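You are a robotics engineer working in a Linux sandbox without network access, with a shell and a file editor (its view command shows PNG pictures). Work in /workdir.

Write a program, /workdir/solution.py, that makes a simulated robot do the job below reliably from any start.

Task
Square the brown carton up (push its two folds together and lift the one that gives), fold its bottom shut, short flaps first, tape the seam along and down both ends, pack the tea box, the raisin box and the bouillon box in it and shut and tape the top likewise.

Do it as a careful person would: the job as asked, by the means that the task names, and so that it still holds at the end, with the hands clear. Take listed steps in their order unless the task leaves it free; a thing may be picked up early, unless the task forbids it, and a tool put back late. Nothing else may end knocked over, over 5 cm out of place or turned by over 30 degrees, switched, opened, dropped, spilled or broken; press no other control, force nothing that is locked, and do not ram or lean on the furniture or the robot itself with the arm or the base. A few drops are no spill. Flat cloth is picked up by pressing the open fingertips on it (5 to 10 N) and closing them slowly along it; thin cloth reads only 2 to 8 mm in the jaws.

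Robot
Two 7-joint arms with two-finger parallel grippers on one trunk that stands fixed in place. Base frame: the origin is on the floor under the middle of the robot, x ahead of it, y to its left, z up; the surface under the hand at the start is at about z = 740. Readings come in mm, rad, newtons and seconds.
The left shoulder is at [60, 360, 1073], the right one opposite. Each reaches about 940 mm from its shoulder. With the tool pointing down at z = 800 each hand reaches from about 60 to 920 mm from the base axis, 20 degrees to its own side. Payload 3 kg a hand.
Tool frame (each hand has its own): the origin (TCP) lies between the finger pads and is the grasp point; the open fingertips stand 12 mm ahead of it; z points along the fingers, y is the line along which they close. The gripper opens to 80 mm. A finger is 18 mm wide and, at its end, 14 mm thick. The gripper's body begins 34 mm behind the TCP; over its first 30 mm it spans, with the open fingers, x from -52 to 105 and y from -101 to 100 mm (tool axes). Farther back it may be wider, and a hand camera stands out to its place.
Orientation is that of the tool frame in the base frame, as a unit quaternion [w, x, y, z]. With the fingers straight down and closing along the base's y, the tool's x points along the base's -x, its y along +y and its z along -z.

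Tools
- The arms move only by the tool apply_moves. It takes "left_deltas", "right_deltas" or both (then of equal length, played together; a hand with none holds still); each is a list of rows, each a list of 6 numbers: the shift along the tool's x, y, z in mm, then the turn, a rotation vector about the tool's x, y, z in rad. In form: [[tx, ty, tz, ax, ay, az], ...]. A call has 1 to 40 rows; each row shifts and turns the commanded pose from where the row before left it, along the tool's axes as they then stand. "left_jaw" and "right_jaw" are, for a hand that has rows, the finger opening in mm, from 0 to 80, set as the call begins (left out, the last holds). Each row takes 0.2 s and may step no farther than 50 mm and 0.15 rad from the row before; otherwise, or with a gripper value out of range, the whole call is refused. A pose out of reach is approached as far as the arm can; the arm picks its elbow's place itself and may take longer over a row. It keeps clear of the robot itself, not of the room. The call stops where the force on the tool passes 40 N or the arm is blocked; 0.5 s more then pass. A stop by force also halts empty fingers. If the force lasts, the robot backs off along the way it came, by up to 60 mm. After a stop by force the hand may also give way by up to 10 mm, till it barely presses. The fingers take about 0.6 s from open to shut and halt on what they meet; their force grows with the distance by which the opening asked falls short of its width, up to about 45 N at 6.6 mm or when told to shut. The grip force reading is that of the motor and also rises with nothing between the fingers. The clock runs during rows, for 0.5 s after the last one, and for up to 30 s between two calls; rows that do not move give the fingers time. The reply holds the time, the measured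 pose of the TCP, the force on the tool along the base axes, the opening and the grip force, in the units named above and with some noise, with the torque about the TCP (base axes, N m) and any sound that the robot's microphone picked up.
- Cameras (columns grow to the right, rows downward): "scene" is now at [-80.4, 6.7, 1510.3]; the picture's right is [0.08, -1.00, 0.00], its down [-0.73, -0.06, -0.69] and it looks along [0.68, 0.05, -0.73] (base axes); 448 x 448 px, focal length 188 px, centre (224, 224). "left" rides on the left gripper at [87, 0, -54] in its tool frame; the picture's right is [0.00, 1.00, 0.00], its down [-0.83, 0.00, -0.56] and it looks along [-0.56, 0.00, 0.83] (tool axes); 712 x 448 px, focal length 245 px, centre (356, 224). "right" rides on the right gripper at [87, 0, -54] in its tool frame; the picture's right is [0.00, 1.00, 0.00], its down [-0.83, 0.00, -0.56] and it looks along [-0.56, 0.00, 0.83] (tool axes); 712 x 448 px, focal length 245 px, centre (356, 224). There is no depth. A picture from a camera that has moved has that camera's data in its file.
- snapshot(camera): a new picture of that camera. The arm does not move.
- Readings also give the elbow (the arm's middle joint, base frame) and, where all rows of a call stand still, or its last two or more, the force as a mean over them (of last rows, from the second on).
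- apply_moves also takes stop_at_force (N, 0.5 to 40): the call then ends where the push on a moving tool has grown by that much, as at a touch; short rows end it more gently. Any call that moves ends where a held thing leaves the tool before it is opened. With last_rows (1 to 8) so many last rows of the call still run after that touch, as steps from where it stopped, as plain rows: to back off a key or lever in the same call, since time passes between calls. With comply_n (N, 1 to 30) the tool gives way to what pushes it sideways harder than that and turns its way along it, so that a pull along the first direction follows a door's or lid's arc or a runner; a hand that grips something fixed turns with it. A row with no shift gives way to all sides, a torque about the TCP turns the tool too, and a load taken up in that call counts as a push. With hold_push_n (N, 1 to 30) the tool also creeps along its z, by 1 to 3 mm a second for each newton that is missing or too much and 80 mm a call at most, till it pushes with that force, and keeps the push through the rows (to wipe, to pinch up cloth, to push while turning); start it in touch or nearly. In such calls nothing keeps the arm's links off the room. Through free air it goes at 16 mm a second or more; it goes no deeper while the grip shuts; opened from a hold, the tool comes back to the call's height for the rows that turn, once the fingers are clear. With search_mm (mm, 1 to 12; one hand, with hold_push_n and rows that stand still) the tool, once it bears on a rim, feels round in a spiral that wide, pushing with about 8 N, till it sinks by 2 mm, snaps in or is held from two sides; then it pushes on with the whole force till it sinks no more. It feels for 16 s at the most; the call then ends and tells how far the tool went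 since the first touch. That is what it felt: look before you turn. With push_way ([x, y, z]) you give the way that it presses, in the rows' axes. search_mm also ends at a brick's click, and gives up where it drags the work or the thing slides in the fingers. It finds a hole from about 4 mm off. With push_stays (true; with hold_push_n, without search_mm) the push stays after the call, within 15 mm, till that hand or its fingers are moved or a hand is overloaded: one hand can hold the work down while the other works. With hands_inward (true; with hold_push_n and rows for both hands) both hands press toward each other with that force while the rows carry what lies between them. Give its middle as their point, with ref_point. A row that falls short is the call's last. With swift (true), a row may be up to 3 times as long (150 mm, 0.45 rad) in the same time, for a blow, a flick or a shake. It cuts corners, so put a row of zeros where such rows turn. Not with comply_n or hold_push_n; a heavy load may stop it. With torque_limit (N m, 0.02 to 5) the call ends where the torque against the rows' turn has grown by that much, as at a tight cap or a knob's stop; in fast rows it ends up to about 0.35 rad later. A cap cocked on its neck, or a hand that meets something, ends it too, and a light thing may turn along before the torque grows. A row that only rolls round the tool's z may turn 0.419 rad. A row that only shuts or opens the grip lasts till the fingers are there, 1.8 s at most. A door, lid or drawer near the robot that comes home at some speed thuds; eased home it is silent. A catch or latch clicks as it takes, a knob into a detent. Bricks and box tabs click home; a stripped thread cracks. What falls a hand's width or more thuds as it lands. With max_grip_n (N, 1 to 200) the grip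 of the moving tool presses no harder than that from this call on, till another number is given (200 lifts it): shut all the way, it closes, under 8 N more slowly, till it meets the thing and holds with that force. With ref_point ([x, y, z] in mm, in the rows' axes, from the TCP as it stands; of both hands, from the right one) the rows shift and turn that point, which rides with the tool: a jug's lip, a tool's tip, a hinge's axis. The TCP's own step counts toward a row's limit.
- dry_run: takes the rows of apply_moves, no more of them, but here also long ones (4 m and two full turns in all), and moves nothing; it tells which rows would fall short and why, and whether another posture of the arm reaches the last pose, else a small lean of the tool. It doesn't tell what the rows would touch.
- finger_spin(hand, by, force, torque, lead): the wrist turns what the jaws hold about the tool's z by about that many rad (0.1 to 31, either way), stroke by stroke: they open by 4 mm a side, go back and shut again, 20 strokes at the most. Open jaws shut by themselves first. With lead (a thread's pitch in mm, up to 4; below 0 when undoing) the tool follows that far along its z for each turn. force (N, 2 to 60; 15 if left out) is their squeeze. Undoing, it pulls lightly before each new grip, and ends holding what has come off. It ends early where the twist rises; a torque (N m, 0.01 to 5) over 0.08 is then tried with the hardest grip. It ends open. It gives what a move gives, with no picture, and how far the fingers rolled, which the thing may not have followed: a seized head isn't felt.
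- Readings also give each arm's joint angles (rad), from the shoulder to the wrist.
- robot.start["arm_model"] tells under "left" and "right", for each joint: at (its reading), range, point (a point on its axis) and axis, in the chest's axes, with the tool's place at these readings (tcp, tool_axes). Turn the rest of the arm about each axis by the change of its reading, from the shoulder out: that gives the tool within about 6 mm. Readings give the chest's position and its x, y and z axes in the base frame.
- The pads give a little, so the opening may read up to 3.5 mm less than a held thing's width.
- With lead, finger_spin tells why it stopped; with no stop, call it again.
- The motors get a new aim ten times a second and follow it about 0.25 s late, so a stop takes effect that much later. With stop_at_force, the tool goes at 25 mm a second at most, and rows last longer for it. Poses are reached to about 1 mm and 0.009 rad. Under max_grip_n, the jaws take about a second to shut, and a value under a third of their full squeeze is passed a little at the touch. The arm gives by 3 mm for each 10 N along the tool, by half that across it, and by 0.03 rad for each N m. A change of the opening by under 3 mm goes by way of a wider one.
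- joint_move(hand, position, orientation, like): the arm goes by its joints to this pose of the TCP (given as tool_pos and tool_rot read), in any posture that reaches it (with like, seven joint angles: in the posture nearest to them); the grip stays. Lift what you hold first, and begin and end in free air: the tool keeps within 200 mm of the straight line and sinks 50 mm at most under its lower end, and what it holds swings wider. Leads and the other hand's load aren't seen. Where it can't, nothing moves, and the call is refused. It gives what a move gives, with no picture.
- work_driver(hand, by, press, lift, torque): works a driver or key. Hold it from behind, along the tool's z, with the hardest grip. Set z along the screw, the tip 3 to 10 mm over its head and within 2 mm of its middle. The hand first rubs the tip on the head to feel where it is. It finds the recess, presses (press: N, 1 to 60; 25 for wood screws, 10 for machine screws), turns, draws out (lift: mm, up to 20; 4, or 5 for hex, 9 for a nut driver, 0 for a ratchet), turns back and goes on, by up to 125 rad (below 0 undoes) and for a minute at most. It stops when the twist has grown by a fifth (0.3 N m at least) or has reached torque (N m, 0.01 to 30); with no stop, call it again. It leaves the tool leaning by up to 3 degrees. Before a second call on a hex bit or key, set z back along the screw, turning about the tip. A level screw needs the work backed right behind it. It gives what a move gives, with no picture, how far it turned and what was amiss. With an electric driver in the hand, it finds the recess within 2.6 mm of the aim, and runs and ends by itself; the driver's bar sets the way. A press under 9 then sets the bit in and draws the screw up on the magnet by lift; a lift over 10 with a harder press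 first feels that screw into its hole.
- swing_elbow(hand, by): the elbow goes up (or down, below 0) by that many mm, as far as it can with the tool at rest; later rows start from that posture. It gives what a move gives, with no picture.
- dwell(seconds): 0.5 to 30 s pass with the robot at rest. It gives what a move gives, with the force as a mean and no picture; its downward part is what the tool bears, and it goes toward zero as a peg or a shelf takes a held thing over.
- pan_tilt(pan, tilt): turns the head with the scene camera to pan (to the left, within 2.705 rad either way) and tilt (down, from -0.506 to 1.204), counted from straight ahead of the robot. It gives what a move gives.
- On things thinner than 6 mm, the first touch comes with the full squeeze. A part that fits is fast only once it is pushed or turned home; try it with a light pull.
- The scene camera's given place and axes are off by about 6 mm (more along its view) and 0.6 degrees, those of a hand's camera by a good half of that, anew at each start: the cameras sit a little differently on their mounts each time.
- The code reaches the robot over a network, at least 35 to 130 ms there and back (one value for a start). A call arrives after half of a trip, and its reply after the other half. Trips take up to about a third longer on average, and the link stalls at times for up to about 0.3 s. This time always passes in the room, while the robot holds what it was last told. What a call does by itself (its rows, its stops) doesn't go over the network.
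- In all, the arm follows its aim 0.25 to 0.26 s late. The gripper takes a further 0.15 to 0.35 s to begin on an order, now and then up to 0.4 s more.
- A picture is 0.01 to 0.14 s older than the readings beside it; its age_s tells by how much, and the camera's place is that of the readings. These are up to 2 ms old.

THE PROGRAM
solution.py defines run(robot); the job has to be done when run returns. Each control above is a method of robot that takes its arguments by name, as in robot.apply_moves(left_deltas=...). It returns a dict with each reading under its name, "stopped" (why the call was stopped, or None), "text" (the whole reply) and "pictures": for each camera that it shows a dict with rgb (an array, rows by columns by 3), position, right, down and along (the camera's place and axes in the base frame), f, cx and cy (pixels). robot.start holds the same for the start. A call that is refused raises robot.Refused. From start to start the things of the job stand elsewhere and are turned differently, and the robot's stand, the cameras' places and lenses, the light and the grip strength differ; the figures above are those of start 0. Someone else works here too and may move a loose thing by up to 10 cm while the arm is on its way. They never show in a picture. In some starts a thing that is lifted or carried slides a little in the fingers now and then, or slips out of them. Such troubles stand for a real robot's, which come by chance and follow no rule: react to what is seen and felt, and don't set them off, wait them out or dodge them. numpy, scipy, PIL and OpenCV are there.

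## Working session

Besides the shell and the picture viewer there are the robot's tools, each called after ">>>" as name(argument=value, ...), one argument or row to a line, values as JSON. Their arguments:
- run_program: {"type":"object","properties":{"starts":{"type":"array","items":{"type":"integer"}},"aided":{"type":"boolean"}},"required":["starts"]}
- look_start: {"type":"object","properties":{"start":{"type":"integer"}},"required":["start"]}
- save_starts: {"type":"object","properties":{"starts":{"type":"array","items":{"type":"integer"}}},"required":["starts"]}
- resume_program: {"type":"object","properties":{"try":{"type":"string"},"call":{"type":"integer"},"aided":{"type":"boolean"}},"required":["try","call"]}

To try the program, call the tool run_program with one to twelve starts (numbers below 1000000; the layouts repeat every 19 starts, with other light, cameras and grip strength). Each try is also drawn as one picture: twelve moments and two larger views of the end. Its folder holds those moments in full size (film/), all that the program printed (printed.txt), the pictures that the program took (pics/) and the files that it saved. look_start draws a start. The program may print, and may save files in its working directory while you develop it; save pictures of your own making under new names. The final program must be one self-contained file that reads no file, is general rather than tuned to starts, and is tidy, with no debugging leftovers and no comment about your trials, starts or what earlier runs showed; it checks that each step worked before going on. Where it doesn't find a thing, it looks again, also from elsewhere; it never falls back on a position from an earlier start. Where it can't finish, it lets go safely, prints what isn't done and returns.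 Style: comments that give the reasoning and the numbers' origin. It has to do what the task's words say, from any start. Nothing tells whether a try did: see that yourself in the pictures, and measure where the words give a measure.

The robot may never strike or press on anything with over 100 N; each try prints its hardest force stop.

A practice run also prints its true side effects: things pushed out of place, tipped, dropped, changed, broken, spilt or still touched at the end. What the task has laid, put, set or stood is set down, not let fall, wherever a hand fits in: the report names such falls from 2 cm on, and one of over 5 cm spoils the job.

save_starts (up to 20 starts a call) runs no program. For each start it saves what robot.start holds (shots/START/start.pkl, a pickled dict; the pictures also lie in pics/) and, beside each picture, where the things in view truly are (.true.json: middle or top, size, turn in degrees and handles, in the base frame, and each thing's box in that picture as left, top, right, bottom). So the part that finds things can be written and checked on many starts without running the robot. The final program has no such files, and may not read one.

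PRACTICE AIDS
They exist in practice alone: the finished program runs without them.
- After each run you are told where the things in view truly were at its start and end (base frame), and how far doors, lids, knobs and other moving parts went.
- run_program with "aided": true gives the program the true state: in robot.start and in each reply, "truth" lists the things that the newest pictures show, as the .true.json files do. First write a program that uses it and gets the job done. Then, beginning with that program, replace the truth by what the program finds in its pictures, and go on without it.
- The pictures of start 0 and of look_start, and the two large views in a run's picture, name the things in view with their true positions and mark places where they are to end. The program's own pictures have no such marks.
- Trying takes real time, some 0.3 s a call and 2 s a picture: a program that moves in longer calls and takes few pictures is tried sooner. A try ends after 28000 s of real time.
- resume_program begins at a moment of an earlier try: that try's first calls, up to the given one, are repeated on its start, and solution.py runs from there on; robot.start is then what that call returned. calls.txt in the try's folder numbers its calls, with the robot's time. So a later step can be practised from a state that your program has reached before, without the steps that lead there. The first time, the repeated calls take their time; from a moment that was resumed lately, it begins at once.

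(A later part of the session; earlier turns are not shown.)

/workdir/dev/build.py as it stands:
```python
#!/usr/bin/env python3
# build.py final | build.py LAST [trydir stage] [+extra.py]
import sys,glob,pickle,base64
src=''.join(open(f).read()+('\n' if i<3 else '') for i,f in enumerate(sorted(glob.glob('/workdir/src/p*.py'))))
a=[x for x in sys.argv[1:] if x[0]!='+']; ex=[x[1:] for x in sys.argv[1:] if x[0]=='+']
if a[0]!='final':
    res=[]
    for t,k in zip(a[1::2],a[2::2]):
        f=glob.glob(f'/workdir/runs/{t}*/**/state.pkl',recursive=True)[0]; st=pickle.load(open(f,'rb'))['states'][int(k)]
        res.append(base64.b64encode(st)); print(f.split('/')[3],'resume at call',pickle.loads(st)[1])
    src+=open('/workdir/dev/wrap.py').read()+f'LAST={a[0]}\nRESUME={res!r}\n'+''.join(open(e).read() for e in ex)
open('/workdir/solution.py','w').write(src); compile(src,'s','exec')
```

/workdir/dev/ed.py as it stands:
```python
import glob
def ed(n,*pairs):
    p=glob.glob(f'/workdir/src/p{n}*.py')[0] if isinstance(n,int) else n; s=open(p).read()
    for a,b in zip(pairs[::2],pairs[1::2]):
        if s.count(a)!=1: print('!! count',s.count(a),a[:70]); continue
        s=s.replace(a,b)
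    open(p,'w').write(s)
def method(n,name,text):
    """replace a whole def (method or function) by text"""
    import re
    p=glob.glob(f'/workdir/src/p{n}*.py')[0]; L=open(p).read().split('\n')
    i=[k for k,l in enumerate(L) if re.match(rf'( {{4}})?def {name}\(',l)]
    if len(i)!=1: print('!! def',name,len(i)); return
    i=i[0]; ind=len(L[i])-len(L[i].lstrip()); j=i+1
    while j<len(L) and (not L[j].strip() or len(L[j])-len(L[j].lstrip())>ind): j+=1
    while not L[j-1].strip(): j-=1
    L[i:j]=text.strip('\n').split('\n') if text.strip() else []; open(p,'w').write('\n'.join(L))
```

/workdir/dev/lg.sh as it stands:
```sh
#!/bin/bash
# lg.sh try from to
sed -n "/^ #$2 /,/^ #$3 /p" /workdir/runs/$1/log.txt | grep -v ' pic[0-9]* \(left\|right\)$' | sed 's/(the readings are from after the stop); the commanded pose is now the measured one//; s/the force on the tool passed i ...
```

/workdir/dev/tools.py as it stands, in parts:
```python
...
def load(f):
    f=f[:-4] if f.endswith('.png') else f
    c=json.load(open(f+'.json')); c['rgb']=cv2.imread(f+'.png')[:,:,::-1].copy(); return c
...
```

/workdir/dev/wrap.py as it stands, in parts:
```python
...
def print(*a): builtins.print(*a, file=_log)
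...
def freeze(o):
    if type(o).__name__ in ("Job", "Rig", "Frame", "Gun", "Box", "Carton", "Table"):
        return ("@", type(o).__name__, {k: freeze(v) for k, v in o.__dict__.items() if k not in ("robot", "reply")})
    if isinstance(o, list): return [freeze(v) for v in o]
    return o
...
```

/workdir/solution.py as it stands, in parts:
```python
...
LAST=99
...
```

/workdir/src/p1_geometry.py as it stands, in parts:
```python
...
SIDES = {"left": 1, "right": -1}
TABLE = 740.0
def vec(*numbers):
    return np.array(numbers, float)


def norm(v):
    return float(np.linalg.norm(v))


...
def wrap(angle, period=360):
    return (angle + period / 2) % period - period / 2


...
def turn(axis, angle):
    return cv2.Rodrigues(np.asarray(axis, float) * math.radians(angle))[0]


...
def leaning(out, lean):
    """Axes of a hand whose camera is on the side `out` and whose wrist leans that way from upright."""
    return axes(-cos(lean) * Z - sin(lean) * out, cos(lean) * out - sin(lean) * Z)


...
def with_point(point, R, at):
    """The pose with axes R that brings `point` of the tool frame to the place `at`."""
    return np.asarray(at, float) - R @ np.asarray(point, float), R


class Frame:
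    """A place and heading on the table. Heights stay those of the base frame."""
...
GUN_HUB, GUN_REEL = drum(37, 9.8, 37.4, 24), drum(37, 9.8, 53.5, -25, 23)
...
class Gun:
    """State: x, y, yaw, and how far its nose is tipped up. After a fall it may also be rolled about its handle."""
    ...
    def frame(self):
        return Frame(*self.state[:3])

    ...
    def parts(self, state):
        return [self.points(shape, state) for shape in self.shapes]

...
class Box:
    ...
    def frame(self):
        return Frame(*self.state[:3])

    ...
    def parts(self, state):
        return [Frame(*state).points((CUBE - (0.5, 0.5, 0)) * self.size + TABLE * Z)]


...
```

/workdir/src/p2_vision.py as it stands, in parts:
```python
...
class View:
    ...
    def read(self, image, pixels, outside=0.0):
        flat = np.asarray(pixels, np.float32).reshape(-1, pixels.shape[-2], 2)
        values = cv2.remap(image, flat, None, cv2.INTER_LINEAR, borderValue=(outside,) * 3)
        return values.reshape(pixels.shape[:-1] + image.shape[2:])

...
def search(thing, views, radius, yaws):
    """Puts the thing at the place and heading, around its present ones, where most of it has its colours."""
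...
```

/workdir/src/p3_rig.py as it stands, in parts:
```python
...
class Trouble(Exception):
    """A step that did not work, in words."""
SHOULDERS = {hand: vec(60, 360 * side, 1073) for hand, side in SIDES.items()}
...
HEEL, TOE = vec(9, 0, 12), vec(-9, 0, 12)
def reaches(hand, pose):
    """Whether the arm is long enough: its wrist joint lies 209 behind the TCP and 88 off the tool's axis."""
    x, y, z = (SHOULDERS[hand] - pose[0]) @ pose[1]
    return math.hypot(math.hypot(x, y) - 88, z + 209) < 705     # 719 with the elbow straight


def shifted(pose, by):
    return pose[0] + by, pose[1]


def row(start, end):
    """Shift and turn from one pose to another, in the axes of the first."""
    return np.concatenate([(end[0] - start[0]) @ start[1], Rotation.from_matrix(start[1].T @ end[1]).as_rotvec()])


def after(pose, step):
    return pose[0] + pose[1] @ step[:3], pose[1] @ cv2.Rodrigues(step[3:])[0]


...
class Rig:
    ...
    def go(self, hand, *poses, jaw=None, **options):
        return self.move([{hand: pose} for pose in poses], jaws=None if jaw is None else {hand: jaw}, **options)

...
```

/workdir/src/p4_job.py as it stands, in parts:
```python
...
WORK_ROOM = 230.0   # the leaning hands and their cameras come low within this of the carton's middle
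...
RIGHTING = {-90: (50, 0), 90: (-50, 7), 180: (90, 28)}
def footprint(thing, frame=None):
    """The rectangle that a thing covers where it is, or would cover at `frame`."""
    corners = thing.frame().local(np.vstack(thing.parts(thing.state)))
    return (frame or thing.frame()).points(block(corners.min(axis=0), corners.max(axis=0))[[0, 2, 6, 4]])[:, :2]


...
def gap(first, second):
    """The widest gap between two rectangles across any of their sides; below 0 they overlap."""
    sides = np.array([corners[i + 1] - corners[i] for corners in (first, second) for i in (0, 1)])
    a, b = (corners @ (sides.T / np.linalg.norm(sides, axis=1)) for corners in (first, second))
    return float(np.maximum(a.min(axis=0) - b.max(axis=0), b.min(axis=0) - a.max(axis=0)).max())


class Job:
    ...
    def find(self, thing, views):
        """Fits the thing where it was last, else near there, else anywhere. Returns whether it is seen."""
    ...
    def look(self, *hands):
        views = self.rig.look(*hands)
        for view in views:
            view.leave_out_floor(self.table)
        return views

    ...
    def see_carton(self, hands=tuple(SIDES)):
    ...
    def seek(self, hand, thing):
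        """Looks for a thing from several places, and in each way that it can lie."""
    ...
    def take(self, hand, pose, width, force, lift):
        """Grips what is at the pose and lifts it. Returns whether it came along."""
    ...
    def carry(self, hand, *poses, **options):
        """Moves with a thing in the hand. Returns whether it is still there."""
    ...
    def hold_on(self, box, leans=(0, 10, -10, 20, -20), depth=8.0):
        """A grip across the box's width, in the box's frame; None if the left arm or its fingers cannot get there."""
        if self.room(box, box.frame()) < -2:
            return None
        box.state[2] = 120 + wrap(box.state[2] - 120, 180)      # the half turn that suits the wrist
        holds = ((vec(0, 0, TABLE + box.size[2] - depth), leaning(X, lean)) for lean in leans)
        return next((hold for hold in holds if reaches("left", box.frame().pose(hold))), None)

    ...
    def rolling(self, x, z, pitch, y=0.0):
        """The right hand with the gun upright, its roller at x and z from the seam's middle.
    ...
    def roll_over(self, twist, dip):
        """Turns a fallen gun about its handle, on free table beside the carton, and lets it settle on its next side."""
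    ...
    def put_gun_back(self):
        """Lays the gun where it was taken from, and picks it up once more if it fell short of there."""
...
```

```bash
cd /workdir && cat dev/wrap.py; cat dev/show.sh dev/tp.sh dev/gl.sh; cat dev/off.py; ls runs | tail -30
```

```text
# ================= DEV HARNESS =================
import builtins, pickle, base64, sys, time, traceback, json
np.set_printoptions(precision=1, suppress=True, linewidth=200)
_log = open("log.txt", "w", buffering=1)
def print(*a): builtins.print(*a, file=_log)
def iv(v): return "(" + ",".join(str(int(round(x))) for x in v) + ")"
class Proxy:
    def __init__(s, robot, n):
        s.r, s.n, s.start, s.Refused, s.T, s.last, s.t, s.pics = robot, n, robot.start, robot.Refused, {}, {}, 0, 0
    def truth(s, r):
        t = r.get("truth"); o = ""
        for e in (t["things"] if isinstance(t, dict) else t) if t else []:
            k = e["name"]; s.T[k] = dict(e, n=s.n)
            if "now" in e: v = "".join(w[0] for w in k.split()[2:]).upper().replace("BF", "b").replace("TF", "t") + f"={round(e['now'])} "; key = round(e["now"] / 3)
            elif k not in ("brown carton inside",):
                c = e.get('centre', e.get('top'))
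                v = f"{k.split()[-1 if 'box' not in k else 0]}{iv(c)}y{e.get('yaw', 0):.0f}{'t%s' % e['tilt'] if e.get('tilt') else ''} "; key = v
            else: continue
            if s.last.get(k) != key and not k.endswith(("back wall", "right wall")): o += v
            s.last[k] = key
        return o
    def __getattr__(s, name):
        f = getattr(s.r, name)
        def call(**a):
            r = f(**a); s.n += 1; JOINTS[s.n] = {k: v for k, v in r.items() if k.endswith(("angles", "elbow", "_pos", "_rot"))}; s.t = r.get("time", s.t); tr = s.truth(r)
            fr = [x for x in traceback.extract_stack()[:-1] if x.name not in ("call", "move", "go", "shift", "grip", "<listcomp>", "look", "carry", "roll")][-1]
            o = f" #{s.n} {s.t:.0f}s {fr.name}"
            if name == "snapshot":
                s.pics += 1; o += f" pic{s.pics} {a['camera']}"
            for h in SIDES:
                F = r.get(h + "_wrist_force")
                if F is not None and (h + "_deltas" in a or norm(F) > 4.5):
                    o += f" {h[0].upper()}{iv(r[h + '_tool_pos'])}" + (f"F{iv(F)}" if norm(F) > 1.8 else "") + f"w{r[h + '_width']:.0f}"
            if name == "joint_move": o += f" {a['hand']} {r[a['hand'] + '_joint angles']}"
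            if r.get("heard"): o += f" heard={r['heard']}"
            if r.get("stopped"): o += " TOUCH" if "as much as was asked" in r["stopped"] else " STOP " + r["stopped"][:200]
            ex = [l for l in r.get("text", "").split("\n") if l and l != "taken" and not any(l.startswith(k) for k in ("stops so far", "time:", "left_", "right_", "chest", "head pan", "left joints allow", "right joints allow", "heard", "stopped")) and "as much as was asked" not in l]
            print(o + (" | " + tr if tr else "") + (" >> " + " / ".join(ex)[:300] if ex else ""))
            return r
        return call
def draw(v, things):
    im = np.clip(v.rgb, 0, 255).astype(np.uint8)[:, :, ::-1].copy()
    for t in things:
        for p in outline(v, t.parts(t.state))[4]: cv2.circle(im, (int(round(p[0] * 4)), int(round(p[1] * 4))), 4, (255, 0, 255), -1, cv2.LINE_AA, 2)
    return im
def versus(t):
    T = PX.T
    try:
        if t.name == "carton":
            if t.state[3] > 170:
                e = T["brown carton"]; c, yaw = vec(*e["centre"]) + 75 * heading(e["yaw"]), e["yaw"]
            else:
                e = T["brown carton left wall"]; L, R = vec(*e["centre"]), vec(*T["brown carton right wall"]["centre"]); c = (L + R) / 2; yaw = T["brown carton"]["yaw"]
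                if T["brown carton right wall"]["n"] < PX.n - 2: return ""
        else:
            e = T["red tape gun" if "gun" in t.name else t.name]; c, yaw = vec(*e["centre"]), e["yaw"]
        return " err(%.1f %.1f %.1f)" % (*(t.state[:2] - c[:2]), wrap(t.state[2] - yaw, 180))
    except KeyError: return ""
_fit, _find, _q = fit, Job.find, []
def fit(*a, **k):
    q = _fit(*a, **k); _q.append(round(q, 2)); return q
def find(self, thing, views, *a, **k):
    del _q[:]; before = pickle.dumps({k: v for k, v in thing.__dict__.items()}); ok = _find(self, thing, views, *a, **k)
    print(f"  FIND#{PX.n} {thing.name} {'ok' if ok else 'NO'} q{_q} {iv(thing.state)}{getattr(thing, 'roll', '') or ''}{versus(thing)}")
    cv2.imwrite(f"f{PX.n:03d}_{thing.name.split()[0]}.jpg", np.hstack([draw(v, [thing]) for v in views[-2:]]), [1, 80])
    FINDS.append(dict(n=PX.n, pic=PX.pics, count=len(views), cls=type(thing).__name__, before=before, after=thing.state.copy(), truth=dict(PX.T), mounts={h: m.copy() for h, m in self.rig.mounts.items()}, casts=self.rig.casts, table=self.table.__dict__))
    return ok
Job.find = find
_after = after
ERR = []
_move = Rig.move
def move(self, legs, *a, **k):
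    r = _move(self, legs, *a, **k)
    if not r and legs:
        for h, p in legs[-1].items():
            if norm(self.force(h)) < 1.5: e = row(p, self.pose(h)); ERR.append((norm(e[:3]), math.degrees(norm(e[3:]))))
    return r
Rig.move = move
FINDS = []; JOINTS = {}
def freeze(o):
    if type(o).__name__ in ("Job", "Rig", "Frame", "Gun", "Box", "Carton", "Table"):
        return ("@", type(o).__name__, {k: freeze(v) for k, v in o.__dict__.items() if k not in ("robot", "reply")})
    if isinstance(o, list): return [freeze(v) for v in o]
    return o
def thaw(o):
    if isinstance(o, tuple) and len(o) == 3 and isinstance(o[0], str) and o[0] == "@":
        x = object.__new__(globals()[o[1]]); x.__dict__.update({k: thaw(v) for k, v in o[2].items()}); return x
    if isinstance(o, list): return [thaw(v) for v in o]
    return o
def run(robot):
    global PX
    first, states = 0, {}
    if RESUME:
        first, n, st = min((pickle.loads(base64.b64decode(r)) for r in RESUME), key=lambda e: sum(norm((thaw(e[2]).rig.aim[h][0] - robot.start[h + "_tool_pos"])[:2]) for h in SIDES)); PX = Proxy(robot, n); job = Job(PX); old = thaw(st)
        job.rig.__dict__.update(old.__dict__.pop("rig").__dict__); job.__dict__.update(old.__dict__)
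    else:
        PX = Proxy(robot, 0); job = Job(PX)
    PX.truth(robot.start); STEPS = job.steps()
    try:
        for k in range(first, len(STEPS) + 1):
            states[k] = pickle.dumps((k, PX.n, freeze(job)))
            if k > LAST or k == len(STEPS): break
            print(f"== {k} {STEPS[k][0]} (call {PX.n}, {PX.t:.0f}s) corner", PX.T.get("brown carton left wall", {}).get("now"))
            job.attempt(*STEPS[k])
            if k == 0: print("  CAL", job.table.__dict__, *[m for m in job.rig.mounts.values()], *[t.name[:4] + versus(t) for t in [job.carton, job.gun] + job.boxes])
        EXTRA(job)
        print(f"== END ok {PX.t:.0f}s"); builtins.print("ok")
    except Exception as e:
        print(f"== FAIL in {k}: {e!r}"[:300]); builtins.print("FAIL", k, repr(e)[:150])
        if not isinstance(e, Trouble): print(traceback.format_exc()[-900:])
        for c in ("scene", "left", "right"): PX.snapshot(camera=c)
    print("ERR", np.percentile(ERR, (50, 90, 100), axis=0).T.round(2).tolist() if ERR else "")
    pickle.dump(dict(states=states, finds=FINDS, joints=JOINTS), open("state.pkl", "wb"))
def EXTRA(job): pass
#!/bin/bash
# show.sh [tail] : summary of the last run's tries
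cd /workdir; date +%T; n=${2:-$(ls runs | tail -1 | cut -d_ -f1)}
for d in runs/${n}_*; do echo "## $d"; grep -E 'STOP|NO q|slipped|thud|>>|Trying|Cut short' $d/log.txt | cut -c1-330 | head -8; grep -E '^== ' $d/log.txt | tail -2;  if [ "${1:-0}" != 0 ]; then sed '/== FAIL/q' $d/log.txt | tail -$1 | cut -c1-260; fi; done
#!/bin/bash
# tp.sh try: compact view of the taping
grep "roll_tape\|press.* R(\|^TAPE\|turn_round\|Trying\|== .*\(tape\|END\|FAIL\)" /workdir/runs/$1/log.txt | sed -n '/^[TR=]/{s/^/\n/;s/$/\n/;p;d}; s/.* turn_round.*/T/p; s/.*R(\([0-9]*\),[-0-9]*,\([0-9]*\))\(F([^)]*)\)\?w\([0-9]*\)\(.*\(snap\)\)\?.*/\1,\2\3w\4\6/p' | sed 's/F(\([-0-9]*\),[-0-9]*,/(\1,/; s/w22//' | tr '\n' ' ' | sed 's/  /\n/g'; echo
#!/bin/bash
/workdir/dev/lg.sh $1 ${2:-12} ${3:-999} 190 | grep -v "take R[^|]*$\|seek R[^|]*$\|hover R[^|]*$" | sed 's/ carton([^ ]*//; s/ [A-Z][a-zA-Z]=[-0-9]*//g; s/tape gun //; s/\(0.0, \)\+/../g; s/ [0-9]*s / /'
import sys,glob,pickle,time; sys.path.insert(0,'/workdir/dev')
from tools import load
for f in sorted(glob.glob('/workdir/src/p*.py')): exec(open(f).read())
np.set_printoptions(precision=2,suppress=True,linewidth=200)
def finds(d):
    d=glob.glob(f'/workdir/runs/{d}*')[0] if d[0]!='/' else d
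    pics=[p for p in sorted(glob.glob(d+'/pics/*.png')) if '/000_' not in p]
    F=pickle.load(open(d+'/state.pkl','rb'))['finds']
    import re
    total=max([int(x) for x in re.findall(r' pic(\d+) ',open(d+'/log.txt').read())]); pics=pics[-total:]
    for f in F: f['files']=pics[f['pic']-f['count']:f['pic']]; f['dir']=d; f['pics']=pics
    return F
def mkview(f,p,mounts=None):
    h='left' if 'left' in p else 'right'; t=object.__new__(Table); t.__dict__.update(f['table'])
    v=View(load(p),f['casts'][h],(mounts or f['mounts'])[h]); v.leave_out_floor(t); return v
def views(f,mounts=None): return [mkview(f,p,mounts) for p in f['files']]
def thing(f):
    t=object.__new__(globals()[f['cls']]); t.__dict__.update(pickle.loads(f['before'])); return t
def draw(v,things):
    im=np.clip(v.rgb,0,255).astype(np.uint8)[:,:,::-1].copy()
    for t in things:
        for p in outline(v,t.parts(t.state))[4]: cv2.circle(im,(int(round(p[0]*4)),int(round(p[1]*4))),3,(255,0,255),-1,cv2.LINE_AA,2)
    return im
057_start61
058_start57
059_start59
060_start57
061_start60
062_start57
063_start50
063_start57
063_start62
063_start67
063_start68
063_start70
063_start72
063_start73
063_start75
064_start68
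065_start68
066_start68
067_start75
068_start75
069_start75
070_start59
070_start75
070_start77
070_start82
070_start83
070_start84
070_start85
070_start90
070_start94
```

```bash
cd /workdir && dev/lg.sh 070_start82 192 230 200 | head -50; echo; dev/lg.sh 070_start59 254 275 200 | head -30; echo; dev/lg.sh 070_start75 278 300 200 | head -24; grep -h "slipped" runs/0[5-7]*/log.txt | wc -l
```

```text
 #192 418s step_aside L(579,341,1034)w0 R(579,-400,1032)w0
 #193 421s hover L(574,308,883)w80
  FIND#194 raisin box ok q[0.91] (574,307,90) err(0.8 -0.6 -0.5)
 #195 422s take L(573,307,817)w70
 #196 425s take L(573,308,773)w70
 #197 427s take L(574,306,772)w54 | raisin(574,307,755)y90 
 #198 429s take L(573,307,970)F(0,0,-2)w53 | raisin(573,307,946)y90 
 #199 433s stow L(626,-8,971)w36 STOP stopped in row 13 (left hand): the held thing left the tool; the commanded pose is now the measured one | carton(558,-34,792)y88t90 raisin(629,-27,762)y158 
 #200 435s stow L(626,-7,971)w0
Something slipped out of the left hand.
 #201 435s stow L(626,-7,970)w0
 #202 437s holds L(708,-34,1000)w80
AREA raisin box 4503.121 4590.0 [4503, 6, 0]
 #204 440s see_carton L(580,112,1032)w20
  FIND#205 carton ok q[0.85] (636,-35,88,93,-63,-62,-64,0) err(1.0 -1.6 0.5)
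== 14 pack the bouillon box (call 205, 440s) corner 87.5
 #206 442s step_aside L(579,340,1036)w0 R(579,-401,1034)w0
 #207 443s hover L(570,400,884)w79
  FIND#208 bouillon box ok q[1.0] (570,400,90) err(0.3 0.4 -0.2)
 #209 445s take L(572,401,819)w61
 #210 447s take L(570,401,774)w61
 #211 449s take L(570,401,774)w45
 #212 451s take L(570,400,971)F(0,0,-2)w45 | bouillon(570,399,953)y90 
 #213 455s stow L(632,13,896)w45 | bouillon(633,20,879)y178t22 
 #214 459s stow L(633,13,820)w45 TOUCH | bouillon(634,21,800)y178t22 
 #215 460s release L(632,13,820)w51 | bouillon(636,38,763)y164 
 #216 462s stow L(634,14,970)w51
 #217 463s holds L(701,-36,1000)w80
AREA bouillon box 3472.9062 3375.0 [4544, 3473, 0]
 #219 466s see_carton L(579,111,1034)w0
  FIND#220 carton ok q[0.8] (635,-33,89,92,-63,-63,-63,1) err(0.2 0.2 0.8)
== 15 pack the tea box (call 220, 466s) corner 87.5
 #221 468s step_aside L(578,340,1034)w0 R(579,-402,1033)w0
 #222 470s hover L(646,385,893)w80
  FIND#223 tea box ok q[0.92] (647,384,90) err(0.1 0.3 -0.2)
 #224 471s take L(647,384,827)w72
 #225 474s take L(647,384,781)w72
 #226 475s take L(647,384,781)w55
 #227 477s take L(648,385,971)w55 | tea(648,386,950)y-90 
 #228 481s stow L(631,-34,898)w54 | tea(630,-34,874)y-1 
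 #229 485s stow L(631,-33,821)w54 TOUCH | tea(630,-33,797)y-1 
 #230 486s release L(631,-33,821)w62

 #254 550s hover L(601,-28,859)F(-2,3,20)w80 R(740,-552,929)w80
  FIND#255 tape gun ok q[1.0] (769,-518,25,0) err(0.4 -1.0 0.6)
 #256 552s take L(601,-28,859)F(0,3,19)w80 R(739,-550,814)w38
 #257 555s take L(601,-28,859)F(0,4,19)w80 R(738,-550,770)F(-2,-1,3)w38
 #258 556s take L(601,-28,859)F(1,3,20)w80 R(738,-549,770)F(1,-1,3)w22 | gun(769,-516,769)y24 
 #259 558s take L(601,-28,859)F(-2,4,20)w80 R(739,-550,950)F(0,1,-3)w22 | gun(769,-517,948)y24 
 #260 561s fetch_gun L(601,-28,862)F(0,-1,7)w79 R(665,-251,1069)F(-1,2,1)w0 STOP stopped in row 13 (right hand): the held thing left the tool; the commanded pose is now the measured one | tea(645,-25,
 #261 563s fetch_gun L(601,-29,861)F(-1,1,5)w79 R(666,-253,1067)w0 | Ft=89 Bt=89 
Something slipped out of the right hand.
 #262 566s hover L(601,-29,861)F(-1,2,6)w79 R(739,-552,929)w80
  FIND#263 tape gun ok q[0.0, 0.0, 0.0, 0.0, 0.0, 0.0, 0.0, 0.0, 0.08, 0.1, 0.0, 0.0, 0.0, 0.0, 0.0, 0.29, 0.18, 0.0, 0.26, 0.28, 0.13, 0.49, 0.32, 0.67] (825,-98,48,3)180 err(55.7 419.1 24.5)
 #264 572s hover R(772,-131,925)w80
  FIND#265 tape gun ok q[0.8] (825,-92,47,4)180 err(56.5 425.0 23.2)
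 #266 574s take R(778,-129,856)F(3,-1,5)w42 STOP stopped in row 6 (right hand):  at 57 N  | carton(640,45,792)y1t90 tea(644,-25,765)y91t4 raisin(586,-28,762)y93 Ft=87 Bt=87 gun(829,-89,767)y47t176 
Trying again to tape the top: stopped in row 6 (right hand):  at 57 N 
 #267 578s let_go L(592,5,1046)w79 R(763,-141,1047)w39 | carton(640,54,792)y-4t90 tea(638,-17,765)y87t4 raisin(581,-16,762)y89 bouillon(699,-24,763)y87 Ft=39 Bt=53 
 #268 580s see_carton L(580,111,1034)w0 R(578,-169,1032)w0
  FIND#270 carton ok q[0.68, 0.81, 0.68, 0.84] (639,-23,-4,92,61,80,43,54) err(1.1 0.1 0.4)
 #271 582s fold_long_flaps L(640,-1,967)w80 R(633,-129,918)w80
 #272 587s fold_long_flaps R(638,-59,869)F(0,1,4)w80 | Bt=78 
 #273 588s fold_long_flaps L(640,0,967)w80
 #274 590s fold_long_flaps R(638,-58,859)F(-3,0,20)w80 | Bt=90 
 #275 592s fold_long_flaps L(613,118,919)w80 R(638,-58,859)F(-4,0,19)w80

 #278 593s hover L(630,-30,859)F(-1,2,19)w80 R(813,-672,927)w80
  FIND#279 tape gun ok q[1.0] (841,-636,31,0) err(1.2 -1.3 0.4)
 #280 595s take L(630,-30,859)F(-1,2,21)w80 R(815,-671,816)w38
 #281 598s take L(630,-30,859)F(0,2,20)w80 R(814,-674,768)F(0,-1,3)w38 | gun(840,-635,769)y31t1 
 #282 599s take L(630,-30,859)F(-1,2,20)w80 R(814,-673,769)F(-2,-1,3)w22 | gun(841,-636,769)y31t1 
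 #283 601s take L(630,-31,859)F(-1,2,20)w80 R(816,-675,947)F(0,0,-4)w22 | gun(843,-638,948)y31t1 
 #284 604s fetch_gun R(713,-310,1056)w0 STOP stopped in row 15 (right hand): the held thing left the tool; the commanded pose is now the measured one | tea(676,-28,763)y91 Bt=88 
 #285 606s fetch_gun L(629,-31,861)F(-1,2,5)w80 R(714,-310,1056)w0 | Bt=89 
Something slipped out of the right hand.
 #286 609s hover L(629,-31,861)F(-1,2,4)w80 R(813,-673,932)w80
  FIND#287 tape gun ok q[0.0, 0.0, 0.0, 0.0, 0.0, 0.0, 0.0, 0.0, 0.1, 0.0, 0.0, 0.0, 0.0, 0.0, 0.0, 0.0, 0.0, 0.0, 0.31, 0.35, 0.22, 0.59, 0.54, 0.65] (845,-148,19,0)180 err(1.7 490.1 -11.7)
 #288 616s hover L(630,-31,861)F(0,1,5)w80 R(784,-152,926)w80
  FIND#289 tape gun ok q[0.77] (843,-138,10,3)180 err(-0.2 499.7 -20.6)
 #290 618s hover L(630,-31,861)F(1,0,6)w80 R(782,-132,925)w80
  FIND#291 tape gun ok q[0.83] (842,-137,10,3)180 err(-0.6 500.6 -20.8)
 #292 620s take L(629,-32,862)F(0,1,6)w80 R(784,-131,858)F(-4,-4,8)w37 STOP stopped in row 6 (right hand):  at 67 N  | carton(671,46,792)y1t90 tea(676,-29,763)y92 raisin(617,-29,762)y-91 bouillon(736,
Trying again to tape the top: stopped in row 6 (right hand):  at 67 N 
 #293 624s let_go L(620,3,1047)w80 R(766,-134,1047)w38 | carton(671,53,792)y-3t90 tea(671,-22,763)y88 raisin(613,-19,762)y-95 bouillon(732,-26,763)y87 Ft=40 Bt=53 
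 #294 626s see_carton L(608,111,1034)w0 R(609,-169,1035)w0
  FIND#296 carton ok q[0.7, 0.86] (671,-25,-2,92,60,63,42,53) err(0.1 -1.0 0.5)
 #297 628s fold_long_flaps L(671,-2,966)w80 R(664,-134,917)w80
 #298 633s fold_long_flaps R(669,-61,868)F(0,1,4)w80 | Bt=79 
 #299 634s fold_long_flaps L(672,-3,966)w80
 #300 636s fold_long_flaps R(669,-60,859)F(-9,-3,22)w80 | tea(672,-22,763)y88 Bt=90 
18
```

```bash
cd /workdir && for f in $(grep -l "held thing left" runs/*/log.txt); do grep -B1 "held thing left" $f | grep -v '^--' | sed 's/ | .*//; s/; the commanded.*//; s/stopped in//; s/F([^)]*)//g; s/: the held thing left the tool//' | paste - - | sed "s|^|$(echo $f | cut -d/ -f2) |" | cut -c1-190; done | awk '!s[substr($0,4,30)]++' | head -40
```

```text
046_start46  #152 324s take L(605,-30,933)w79 R(694,-709,770)w22	 #153 326s take R(695,-706,937)w0 STOP  row 6 (right hand)
048_start46  #235 507s take L(569,288,773)w54	 #236 509s take L(569,288,931)w24 STOP  row 7 (left hand)
048_start46  #330 716s roll_tape L(580,110,1034)w80 R(539,-263,1083)w22	 #331 721s put R(700,-707,910)w0 heard=thud STOP  row 24 (right hand)
051_start46  #14 30s take R(692,-707,770)w22	 #15 32s take R(693,-706,950)w0 STOP  row 6 (right hand)
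053_start50  #29 46s take R(748,-530,948)w22	 #30 50s put R(716,-527,810)w0 STOP  row 12 (right hand)
057_start50  #90 191s take L(602,-29,933)w80 R(714,-526,948)w22	 #91 194s roll_tape L(603,-29,935)w80 R(679,-332,1072)w0 STOP  row 10 (right hand)
057_start50 Trying again to tape the bottom:  row 10 (right hand)	
057_start59  #15 23s take L(618,148,832)w44	 #16 24s lower L(616,163,833)w0 STOP  row 2 (left hand)
057_start59  #45 72s take L(765,165,765)w45	 #46 74s take L(764,166,823)w0 STOP  row 2 (left hand)
057_start59  #47 75s take L(764,166,823)w0 STOP  row 1 (left hand)	Trying again to make room:  row 1 (left hand)
057_start61  #152 331s roll_tape L(580,112,1106)w80 R(540,-257,1158)w22	 #153 336s lower R(716,-589,810)w0 heard=thud STOP  row 20 (right hand)
057_start61  #176 386s take R(642,-632,796)w46	 #177 389s take R(642,-632,873)w0 STOP  row 3 (right hand)
063_start62  #177 380s take L(598,-28,933)w80 R(721,-638,950)w22	 #178 382s fetch_gun R(678,-380,1073)w0 heard=thud STOP  row 12 (right hand)
063_start70  #134 285s roll_tape R(543,-258,1156)w22	 #135 290s lower R(718,-490,831)w0 heard=thud STOP  row 20 (right hand)
063_start72  #208 440s take L(564,278,774)w45	 #209 441s take L(564,281,918)w19 STOP  row 7 (left hand)
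070_start59  #37 61s take L(766,166,824)w45	 #38 64s lower L(679,345,825)w0 STOP  row 13 (left hand)
070_start59  #259 558s take L(601,-28,859)w80 R(739,-550,950)w22	 #260 561s fetch_gun L(601,-28,862)w79 R(665,-251,1069)w0 STOP  row 13 (right hand)
070_start75  #37 61s take L(836,50,824)w47	 #38 62s lower L(830,82,824)w0 STOP  row 3 (left hand)
070_start75  #283 601s take L(630,-31,859)w80 R(816,-675,947)w22	 #284 604s fetch_gun R(713,-310,1056)w0 STOP  row 15 (right hand)
070_start77  #236 497s take L(622,283,783)w54	 #237 499s take L(619,282,947)w5 STOP  row 7 (left hand)
070_start82  #198 429s take L(573,307,970)w53	 #199 433s stow L(626,-8,971)w36 STOP  row 13 (left hand)
070_start90  #256 531s take L(622,329,780)w54	 #257 533s take L(619,332,932)w38 STOP  row 7 (left hand)
```

```bash
cd /workdir && cp -r src /tmp/src_before_slips && cat > /tmp/e1.py <<'EOF'
import sys; sys.path.insert(0,'/workdir/dev')
from ed import ed, method
ed(3,'''HEEL, TOE = vec(9, 0, 12), vec(-9, 0, 12)
''','''HEEL, TOE = vec(9, 0, 12), vec(-9, 0, 12)
# Blocks in the tool frame around the gripper's body, its camera and the wrist, with about 8 to spare.
HAND = [((-32, -109, -105), (32, 109, -26)), ((0, -32, -105), (122, 32, -35)), ((-62, -62, -260), (62, 62, -85))]
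''')
method(4,'drag','''
    def gets_to(self, hand, pose):
        """Whether the arm reaches a pose, and the hand gets there along its fingers without brushing carton or boxes."""
        grid = np.array(list(itertools.product(np.linspace(0, 1, 9), repeat=3)))
        points = np.vstack([part[0] + grid @ (part[[1, 2, 4]] - part[0])
                            for thing in [self.carton] + self.boxes for part in thing.parts(thing.state)])
        local = (points[points[:, 2] > TABLE + 12] - pose[0]) @ pose[1]
        return reaches(hand, pose) and not any(np.all((low < local) & (local < high), axis=1).any() for low, high in HAND)

    def drag(self, hand, place, path, twist, jaw, depth):
        """Slides a thing over the table under the fingertips, which grip better than the table does."""
        out = (SHOULDERS[hand] - place) * (1, 1, 0)
        poses = (with_point(HEEL, leaning(turn(Z, aside - twist / 2) @ out / norm(out), lean), place)
                 for aside in (0, 25, -25, 50, -50, 75, -75) for lean in (0, 10, 20, 30, 40))
        pose = next((pose for pose in poses if all(self.gets_to(hand, shifted(pose, up * Z)) for up in (0, 20))), None)
        if pose is None:
            raise Trouble("the fingers cannot get there")
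        back = -45 * pose[1][:, 2]
        self.rig.go(hand, shifted(pose, 2 * back + 40 * Z), shifted(pose, back + 20 * Z), jaw=jaw)
        if self.rig.go(hand, shifted(pose, 20 * Z), shifted(pose, -12 * Z), stop_at_force=6):
            start, *stops = (Frame(*(place + by)[:2], twist * k / len(path)) for k, by in enumerate([0] + path))
            pressed = start.local(self.rig.pose(hand)[0] - depth * Z), pose[1]
            self.rig.go(hand, *(frame.pose(pressed) for frame in [start] + stops), step=8)
        self.rig.go(hand, *(shifted(self.rig.aim[hand], by) for by in (20 * Z, 2 * back + 40 * Z)))
''')
method(4,'hover','''
    def beside(self, hand, thing):
        """A pose from which to see a thing that cannot be gripped: within reach, and off the carton once that stands."""
        place, side = thing.frame().origin + (TABLE + 40) * Z, SIDES[hand]
        if self.carton.attitude == "standing":
            place += max(0, WORK_ROOM - side * (place - self.spot.origin)[1]) * side * Y + 110 * Z
        out = (SHOULDERS[hand] - place) * (1, 1, 0)
        return place + out * max(0, 1 - 780 / norm(out)), leaning(out / norm(out), 15)

    def hover(self, hand, thing, grasp, height=110):
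        """Brings the hand over a thing, and follows it till a picture from there shows it where it was thought."""
        for _ in range(5):
            before = thing.state.copy()
            self.rig.go(hand, shifted(grasp() or self.beside(hand, thing), height * Z), jaw=80)
            if not self.find(thing, self.look(hand)):
                self.seek(hand, thing)
            elif norm(thing.state - before) < 12:
                return
        raise Trouble(f"the {thing.name} does not stay in its place")
''')
ed(4,'''if reaches("left", box.frame().pose(hold))), None)''','''if all(self.gets_to("left", box.frame().pose(shifted(hold, up * Z)))
                                                     for up in (0, 50))), None)''')
method(4,'approach','''
    def approach(self, box, **grip):
        """Hovers over a box, or as near as the hand gets. Returns the grip, if there is one."""
        def grasp():
            hold = self.hold_on(box, **grip)
            return hold and box.frame().pose(hold)
        self.hover("left", box, grasp)
        return self.hold_on(box, **grip)
''')
ed(4,'''        now, carton = box.frame(), footprint(self.carton)
''','''        now, carton = box.frame(), footprint(self.carton)
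        berth = 90 if self.carton.attitude == "standing" else 20
''','''gap(footprint(box, end), carton) - 20,''','''gap(footprint(box, end), carton) - berth,''',
'''"""Drags a box that is too far away, or too near another for the fingers, to where it can be gripped."""''',
'''"""Drags a box that is too far away, or too near something else, to where it can be gripped."""''')
method(4,'fetch_gun','''
    def gun_grasp(self):
        """The pose in which to take the gun; None if it lies against the carton, too far off or the wrong way round."""
        grasp = self.gun.grasp()
        return grasp if abs(wrap(self.gun.state[2] - 20)) < 100 and self.gets_to("right", grasp) else None

    def pull_gun_free(self):
        """Drags the gun by its reel onto free table, first away from the carton, and turns its handle toward the robot."""
        reel = self.gun.points(GUN_REEL, self.gun.state)
        place = vec(*reel.mean(axis=0)[:2], reel[:, 2].max())
        way = vec(self.table.front + 220, self.spot.origin[1] - 380, place[2]) - place
        twist = np.clip(wrap(20 - self.gun.state[2]), -80, 80) if way[1] > -100 else 0
        self.drag("right", place, [way * Y, way], twist, jaw=24, depth=5)
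        self.gun.state[:3] += *way[:2], twist

    def fetch_gun(self):
        """Takes the gun up. After a slip it is found, set right and taken again."""
        for _ in range(12):
            self.hover("right", self.gun, self.gun_grasp, height=160)
            grasp = self.gun_grasp()
            if grasp is None:
                self.pull_gun_free()
            elif self.gun.roll:
                if self.take("right", grasp, self.gun.width, 200, lift=80):
                    self.roll_over(*RIGHTING[self.gun.roll])
            else:
                self.gun_home = self.gun_home or grasp
                if self.take("right", grasp, self.gun.width, 200, lift=180):
                    self.loads["right"] = self.gun_home
                    return
        raise Trouble("the tape gun would not come into the hand")

    def bring_gun(self):
        """Fetches the gun and holds it upright over the far end of the seam."""
        for _ in range(4):
            self.fetch_gun()
            if self.carry("right", self.rolling(95, 90, 40, -150), self.rolling(95, 80, 30)):
                return
            self.see_carton(["right"])
        raise Trouble("the tape gun would not stay in the hand")
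''')
ed(4,'''self.fetch_gun(self.rolling(95, 90, 40, -150), self.rolling(95, 80, 30))''','''self.bring_gun()''')
EOF
python3 /tmp/e1.py
cat > /tmp/t1.py <<'EOF'
exec(open('/workdir/dev/off.py').read())
import json
for s in range(19):
    T={}
    for f in glob.glob(f'/workdir/shots/{s}/pics/*.true.json'):
        t=json.load(open(f))
        for e in (t['things'] if isinstance(t,dict) else t): T[e['name']]=e
    e=T['red tape gun']; g=Gun((*e['centre'][:2],e['yaw'])); p=g.grasp()
    x,y,z=(SHOULDERS['right']-p[0])@p[1]
    print(s,np.round(g.state),round(math.hypot(math.hypot(x,y)-88,z+209)), {k:np.round(v.get('centre',v.get('top'))).tolist() for k,v in T.items() if 'carton' not in k and 'box' not in k and 'gun' not in k})
EOF
python3 /tmp/t1.py
```

```text
0 [ 754. -616.   10.    0.] 587 {}Traceback (most recent call last):
  File "/tmp/t1.py", line 8, in <module>
    e=T['red tape gun']; g=Gun((*e['centre'][:2],e['yaw'])); p=g.grasp()
      ~^^^^^^^^^^^^^^^^
KeyError: 'red tape gun'
```

```bash
cd /workdir && ls shots/1 shots/1/pics; sed -i "s|glob.glob(f'/workdir/shots/{s}/pics/\*.true.json')|glob.glob(f'/workdir/shots/{s}/pics/*.true.json')+glob.glob(f'/workdir/shots/{s+19}/pics/*.true.json')|; s|    e=T\['red tape gun'\]|    if 'red tape gun' not in T: continue\n    e=T['red tape gun']|" /tmp/t1.py; python3 /tmp/t1.py; grep -h -m1 -o "gun([^ ]*" runs/*_start{58,68,90,94,75,77}/log.txt | sort | uniq -c
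```

```text
shots/1:
pics
start.pkl

shots/1/pics:
000_left.json
000_left.png
000_left.true.json
000_right.json
000_right.png
000_right.true.json
000_scene.json
000_scene.png
000_scene.true.json
0 [ 754. -616.   10.    0.] 587 {}
2 [ 768. -516.   24.    0.] 580 {}
4 [ 754. -566.   10.    0.] 568 {}
5 [ 754. -616.   10.    0.] 587 {}
6 [ 774. -449.   34.    0.] 581 {}
7 [ 790. -616.   29.    0.] 645 {}
10 [ 760. -579.    0.    0.] 568 {}
12 [ 753. -503.   10.    0.] 547 {}
13 [ 754. -466.   10.    0.] 539 {}
16 [ 792. -471.   14.    0.] 579 {}
17 [ 738. -613.   -9.    0.] 554 {'leaflet': [985.0, -100.0, 873.0]}
18 [ 832. -638.   31.    0.] 694 {}
      1 gun(804,-524,769)y11t1
      3 gun(832,-638,769)y31
      2 gun(877,-640,769)y-5
      1 gun(883,-616,769)y7
```

```bash
cd /workdir && cat > /tmp/t1.py <<'EOF'
exec(open('/workdir/dev/off.py').read())
import re
seen={}
for f in sorted(glob.glob('/workdir/runs/*/log.txt')):
    m=re.search(r'gun\((\d+),(-?\d+),769\)y(-?\d+)',open(f).read())
    s=int(f.split('start')[1].split('/')[0])
    if m and s not in seen: seen[s]=[int(v) for v in m.groups()]
o=[]
for s,v in seen.items():
    p=Gun(v).grasp(); x,y,z=(SHOULDERS['right']-p[0])@p[1]
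    o.append((round(math.hypot(math.hypot(x,y)-88,z+209)),s,s%19,v))
for e in sorted(o)[::-1][:14]: print(e)
EOF
python3 /tmp/t1.py; grep -h "someone\|Someone\|moved by" runs/*/*.txt 2>/dev/null | cut -c1-200 | sort | uniq -c | head
```

```text
(700, 90, 14, [883, -616, 7])
(699, 52, 14, [883, -615, 7])
(694, 94, 18, [832, -638, 31])
(694, 75, 18, [832, -638, 31])
(692, 77, 1, [877, -640, -5])
(692, 58, 1, [877, -640, -5])
(692, 1, 1, [877, -640, -5])
(645, 45, 7, [790, -616, 29])
(644, 83, 7, [789, -616, 29])
(611, 85, 9, [754, -667, 11])
(608, 47, 9, [753, -663, 11])
(601, 68, 11, [804, -524, 11])
(587, 84, 8, [736, -700, -14])
(587, 62, 5, [754, -616, 10])
```

```bash
cd /workdir && cat > /tmp/e2.py <<'EOF'
import sys; sys.path.insert(0,'/workdir/dev')
from ed import ed, method
method(3,'reaches','''
def reaches(hand, pose, spare=14):
    """Whether the arm's 719 are enough: its wrist joint lies 209 behind the TCP and 88 off the tool's axis."""
    x, y, z = (SHOULDERS[hand] - pose[0]) @ pose[1]
    return math.hypot(math.hypot(x, y) - 88, z + 209) < 719 - spare
''')
ed(4,'def gets_to(self, hand, pose):','def gets_to(self, hand, pose, **margin):',
 '''        return reaches(hand, pose) and not any(np.all((low < local) & (local < high), axis=1).any() for low, high in HAND)''',
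 '''        brushes = any(np.all((low < local) & (local < high), axis=1).any() for low, high in HAND)
        return reaches(hand, pose, **margin) and not brushes''',
 'self.gets_to("right", grasp) else','self.gets_to("right", grasp, spare=0) else',
 '''        twist = np.clip(wrap(20 - self.gun.state[2]), -80, 80) if way[1] > -100 else 0
''','''        twist = np.clip(wrap(20 - self.gun.state[2]), -80, 80) if way[1] > -100 else 0
        if not self.gun_home:
            # It has not fallen, and is to end near where it lies.
            way, twist = 35 * way / norm(way), 0
''')
EOF
python3 /tmp/e2.py
cat > dev/x_drop.py <<'EOF'

# deliberate drops of the gun on its way to the carton, to try the recovery
def EXTRA(job):
    rig = job.rig
    rng = np.random.default_rng(int(abs(job.gun.state[0] * 100)) + SEED)
    for k in range(NDROP):
        job.fetch_gun()
        a, b, c = rig.aim["right"], job.rolling(95, 90, 40, -150), job.rolling(95, 80, 30)
        u = rng.uniform(0.55, 1.3)
        stops = [after(a, row(a, b) * u)] if u < 1 else [b, after(b, row(b, c) * (u - 1) / 0.3)]
        if job.carry("right", *stops):
            rig.go("right", rig.aim["right"], jaw=80, rest=8); del job.loads["right"]
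        PX.snapshot(camera="scene")
        print(f"== DROP {k} u={u:.2f} call {PX.n}", PX.T["red tape gun"]["centre"], PX.T["red tape gun"].get("yaw"), PX.T["red tape gun"].get("tilt"), PX.n - PX.T["red tape gun"]["n"])
        DROPS[100 + k] = pickle.dumps((LAST + 1, PX.n, freeze(job))); pickle.dump(DROPS, open("drops.pkl", "wb"))
        job.see_carton(["right"])
    job.put_gun_back()
DROPS = {}; NDROP = 4; SEED = 0
EOF
python3 - <<'EOF'
import sys; sys.path.insert(0,'/workdir/dev')
from ed import ed
ed('/workdir/dev/build.py',"""st=pickle.load(open(f,'rb'))['states'][int(k)]""","""st=pickle.load(open(f,'rb'))['states'][int(k)] if int(k)<100 else pickle.load(open(f.replace('state.pkl','drops.pkl'),'rb'))[int(k)]""")
EOF
python3 dev/build.py 7 070_start77 8 070_start83 8 070_start84 19 070_start85 19 070_start94 19 +dev/x_drop.py
```

```text
070_start77 resume at call 120
070_start83 resume at call 116
070_start84 resume at call 262
070_start85 resume at call 279
070_start94 resume at call 258
```

>>> resume_program(
  try="070_start77",
  call=120,
  aided=true,
)

```text
start 77: the program ran to its end; ended at 263 s after 13 calls; force stops 1, the hardest at 44 N; side effects: carton back bottom is still touched; carton front bottom is still touched; picture: runs/071_start77/film.png
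truly, at the start (base frame, mm): brown carton middle [773.0, -269.0, 742.0], turned -111.0 degrees; tea box middle [723.0, 14.0, 760.0], turned 32.0 degrees; brown carton inside top [731.0, -253.0, 818.0], turned -111.0 degrees; raisin box middle [832.0, -16.0, 755.0], turned -99.0 degrees; bouillon box middle [746.0, 189.0, 756.0], turned 85.0 degrees; brown carton back bottom flap middle [635.0, -376.0, 751.0], turned to 0.0 degrees (shut 90.0, open 0.0); brown carton right bottom flap middle [628.0, -405.0, 744.0], turned to -0.0 degrees (shut 90.0, open 0.0); brown carton front bottom flap middle [690.0, -237.0, 742.0], turned to 0.0 degrees (shut 90.0, open 0.0); brown carton back wall middle [718.0, -409.0, 751.0], turned to 178.0 degrees (shut 90.0, open 0.0); brown carton left bottom flap middle [705.0, -210.0, 748.0], turned to 0.0 degrees (shut 90.0, open 0.0); brown carton left wall middle [784.0, -241.0, 748.0], turned to 2.0 degrees (shut 90.0, open 0.0); brown carton back top flap middle [801.0, -441.0, 751.0], turned to 0.0 degrees (shut 90.0, open 0.0)
truly, at the end (base frame, mm): brown carton middle [689.0, 48.0, 866.0], turned 180.0 degrees; tea box middle [621.0, 283.0, 760.0], turned 90.0 degrees; brown carton inside top [689.0, -29.0, 911.0], turned 180.0 degrees; raisin box middle [778.0, 292.0, 755.0], turned -90.0 degrees; bouillon box middle [701.0, 295.0, 756.0], turned 90.0 degrees; brown carton right bottom flap middle [617.0, -30.0, 913.0], turned to 89.7 degrees (shut 90.0, open 0.0); brown carton back bottom flap middle [682.0, -68.0, 917.0], turned to 89.6 degrees (shut 90.0, open 0.0); brown carton front bottom flap middle [689.0, 10.0, 918.0], turned to 89.4 degrees (shut 90.0, open 0.0); brown carton right wall middle [579.0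, -29.0, 866.0], turned to 87.4 degrees (shut 90.0, open 0.0); brown carton back wall middle [682.0, -106.0, 866.0], turned to 92.6 degrees (shut 90.0, open 0.0); brown carton left bottom flap middle [755.0, -28.0, 913.0], turned to 89.7 degrees (shut 90.0, open 0.0); brown carton right top flap middle [579.0, -28.0, 782.0], turned to 0.0 degrees (shut 90.0, open 0.0); red tape gun middle [752.0, -185.0, 949.0], turned 143.0 degrees; brown carton back top flap middle [682.0, -105.0, 778.0], turned to 1.9 degrees (shut 90.0, open 0.0)
truly, parts that move: brown carton back bottom flap turns from 90 (shut) to 0 (open) degrees: 0 at the start, -0.8 to 90.3 on the way, 89.6 at the end; brown carton right bottom flap turns from 90 (shut) to 0 (open) degrees: -0 at the start, -0 to 116.4 on the way, 89.7 at the end; brown carton front bottom flap turns from 90 (shut) to 0 (open) degrees: 0 at the start, -1.2 to 90.3 on the way, 89.4 at the end; brown carton back wall turns from 90 (shut) to 0 (open) degrees: 178 at the start, 47 to 178 on the way, 92.6 at the end; brown carton left bottom flap turns from 90 (shut) to 0 (open) degrees: 0 at the start, 0 to 112.5 on the way, 89.7 at the end; brown carton left wall turns from 90 (shut) to 0 (open) degrees: 2 at the start, 2 to 133 on the way, 87.5 at the end; brown carton back top flap turns from 90 (shut) to 0 (open) degrees: 0 at the start, -0.4 to 2.9 on the way, 1.9 at the end; brown carton front top flap turns from 90 (shut) to 0 (open) degrees: 0 at the start, -0.6 to 1.8 on the way, 0.4 at the end
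FAIL 8 Trouble('stopped in row 5 (right hand): the force on the tool passed its limit at 44 N (the readings are from after the stop); the commanded pose is n
```

>>> resume_program(
  try="070_start84",
  call=262,
  aided=true,
)

```text
start 84: the program ran to its end; ended at 601 s after 23 calls; force stops 0; side effects: carton back top is still touched; carton front top is still touched; picture: runs/072_start84/film.png
truly, at the start (base frame, mm): brown carton middle [645.0, -267.0, 742.0], turned -66.0 degrees; tea box middle [647.0, 82.0, 760.0], turned 167.0 degrees; brown carton inside top [605.0, -285.0, 818.0], turned -66.0 degrees; raisin box middle [622.0, -84.0, 755.0], turned -161.0 degrees; bouillon box middle [772.0, 46.0, 756.0], turned 171.0 degrees; brown carton back bottom flap middle [624.0, -440.0, 751.0], turned to 0.0 degrees (shut 90.0, open 0.0); brown carton front bottom flap middle [564.0, -303.0, 742.0], turned to 0.0 degrees (shut 90.0, open 0.0); brown carton left bottom flap middle [556.0, -273.0, 748.0], turned to 0.0 degrees (shut 90.0, open 0.0); brown carton back wall middle [705.0, -404.0, 751.0], turned to 178.0 degrees (shut 90.0, open 0.0); brown carton left wall middle [633.0, -239.0, 748.0], turned to 2.0 degrees (shut 90.0, open 0.0); brown carton back top flap middle [787.0, -369.0, 751.0], turned to 0.0 degrees (shut 90.0, open 0.0); brown carton left top flap middle [711.0, -205.0, 748.0], turned to 0.0 degrees (shut 90.0, open 0.0); brown carton front top flap middle [727.0, -231.0, 742.0], turned to 0.0 degrees (shut 90.0, open 0.0)
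truly, at the end (base frame, mm): brown carton middle [640.0, 46.0, 792.0], turned 1.0 degrees; brown carton left top flap middle [576.0, -30.0, 839.0], turned to 90.0 degrees (shut 90.0, open 0.0); brown carton front top flap middle [641.0, 8.0, 843.0], turned to 90.3 degrees (shut 90.0, open 0.0); brown carton back top flap middle [648.0, -69.0, 843.0], turned to 90.3 degrees (shut 90.0, open 0.0); brown carton left wall middle [538.0, -32.0, 792.0], turned to 87.4 degrees (shut 90.0, open 0.0); brown carton back wall middle [649.0, -107.0, 792.0], turned to 92.6 degrees (shut 90.0, open 0.0); brown carton right top flap middle [713.0, -31.0, 839.0], turned to 90.0 degrees (shut 90.0, open 0.0); red tape gun middle [767.0, -256.0, 767.0], turned -105.0 degrees; leaflet middle [977.0, -199.0, 873.0], turned -81.0 degrees
truly, parts that move: brown carton back bottom flap turns from 90 (shut) to 0 (open) degrees: 0 at the start, -1.1 to 90.3 on the way, 90 at the end; brown carton front bottom flap turns from 90 (shut) to 0 (open) degrees: 0 at the start, -1.2 to 90.3 on the way, 90 at the end; brown carton left bottom flap turns from 90 (shut) to 0 (open) degrees: 0 at the start, 0 to 115.3 on the way, 89.7 at the end; brown carton back wall turns from 90 (shut) to 0 (open) degrees: 178 at the start, 47.6 to 178 on the way, 92.6 at the end; brown carton left wall turns from 90 (shut) to 0 (open) degrees: 2 at the start, 2 to 132.4 on the way, 87.4 at the end; brown carton back top flap turns from 90 (shut) to 0 (open) degrees: 0 at the start, -1 to 90.3 on the way, 90.3 at the end; brown carton left top flap turns from 90 (shut) to 0 (open) degrees: 0 at the start, -117.3 to 114.4 on the way, 90 at the end; brown carton front top flap turns from 90 (shut) to 0 (open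) degrees: 0 at the start, -126.8 to 90.3 on the way, 90.3 at the end
FAIL 19 Trouble('the tape gun is not to be seen')
```

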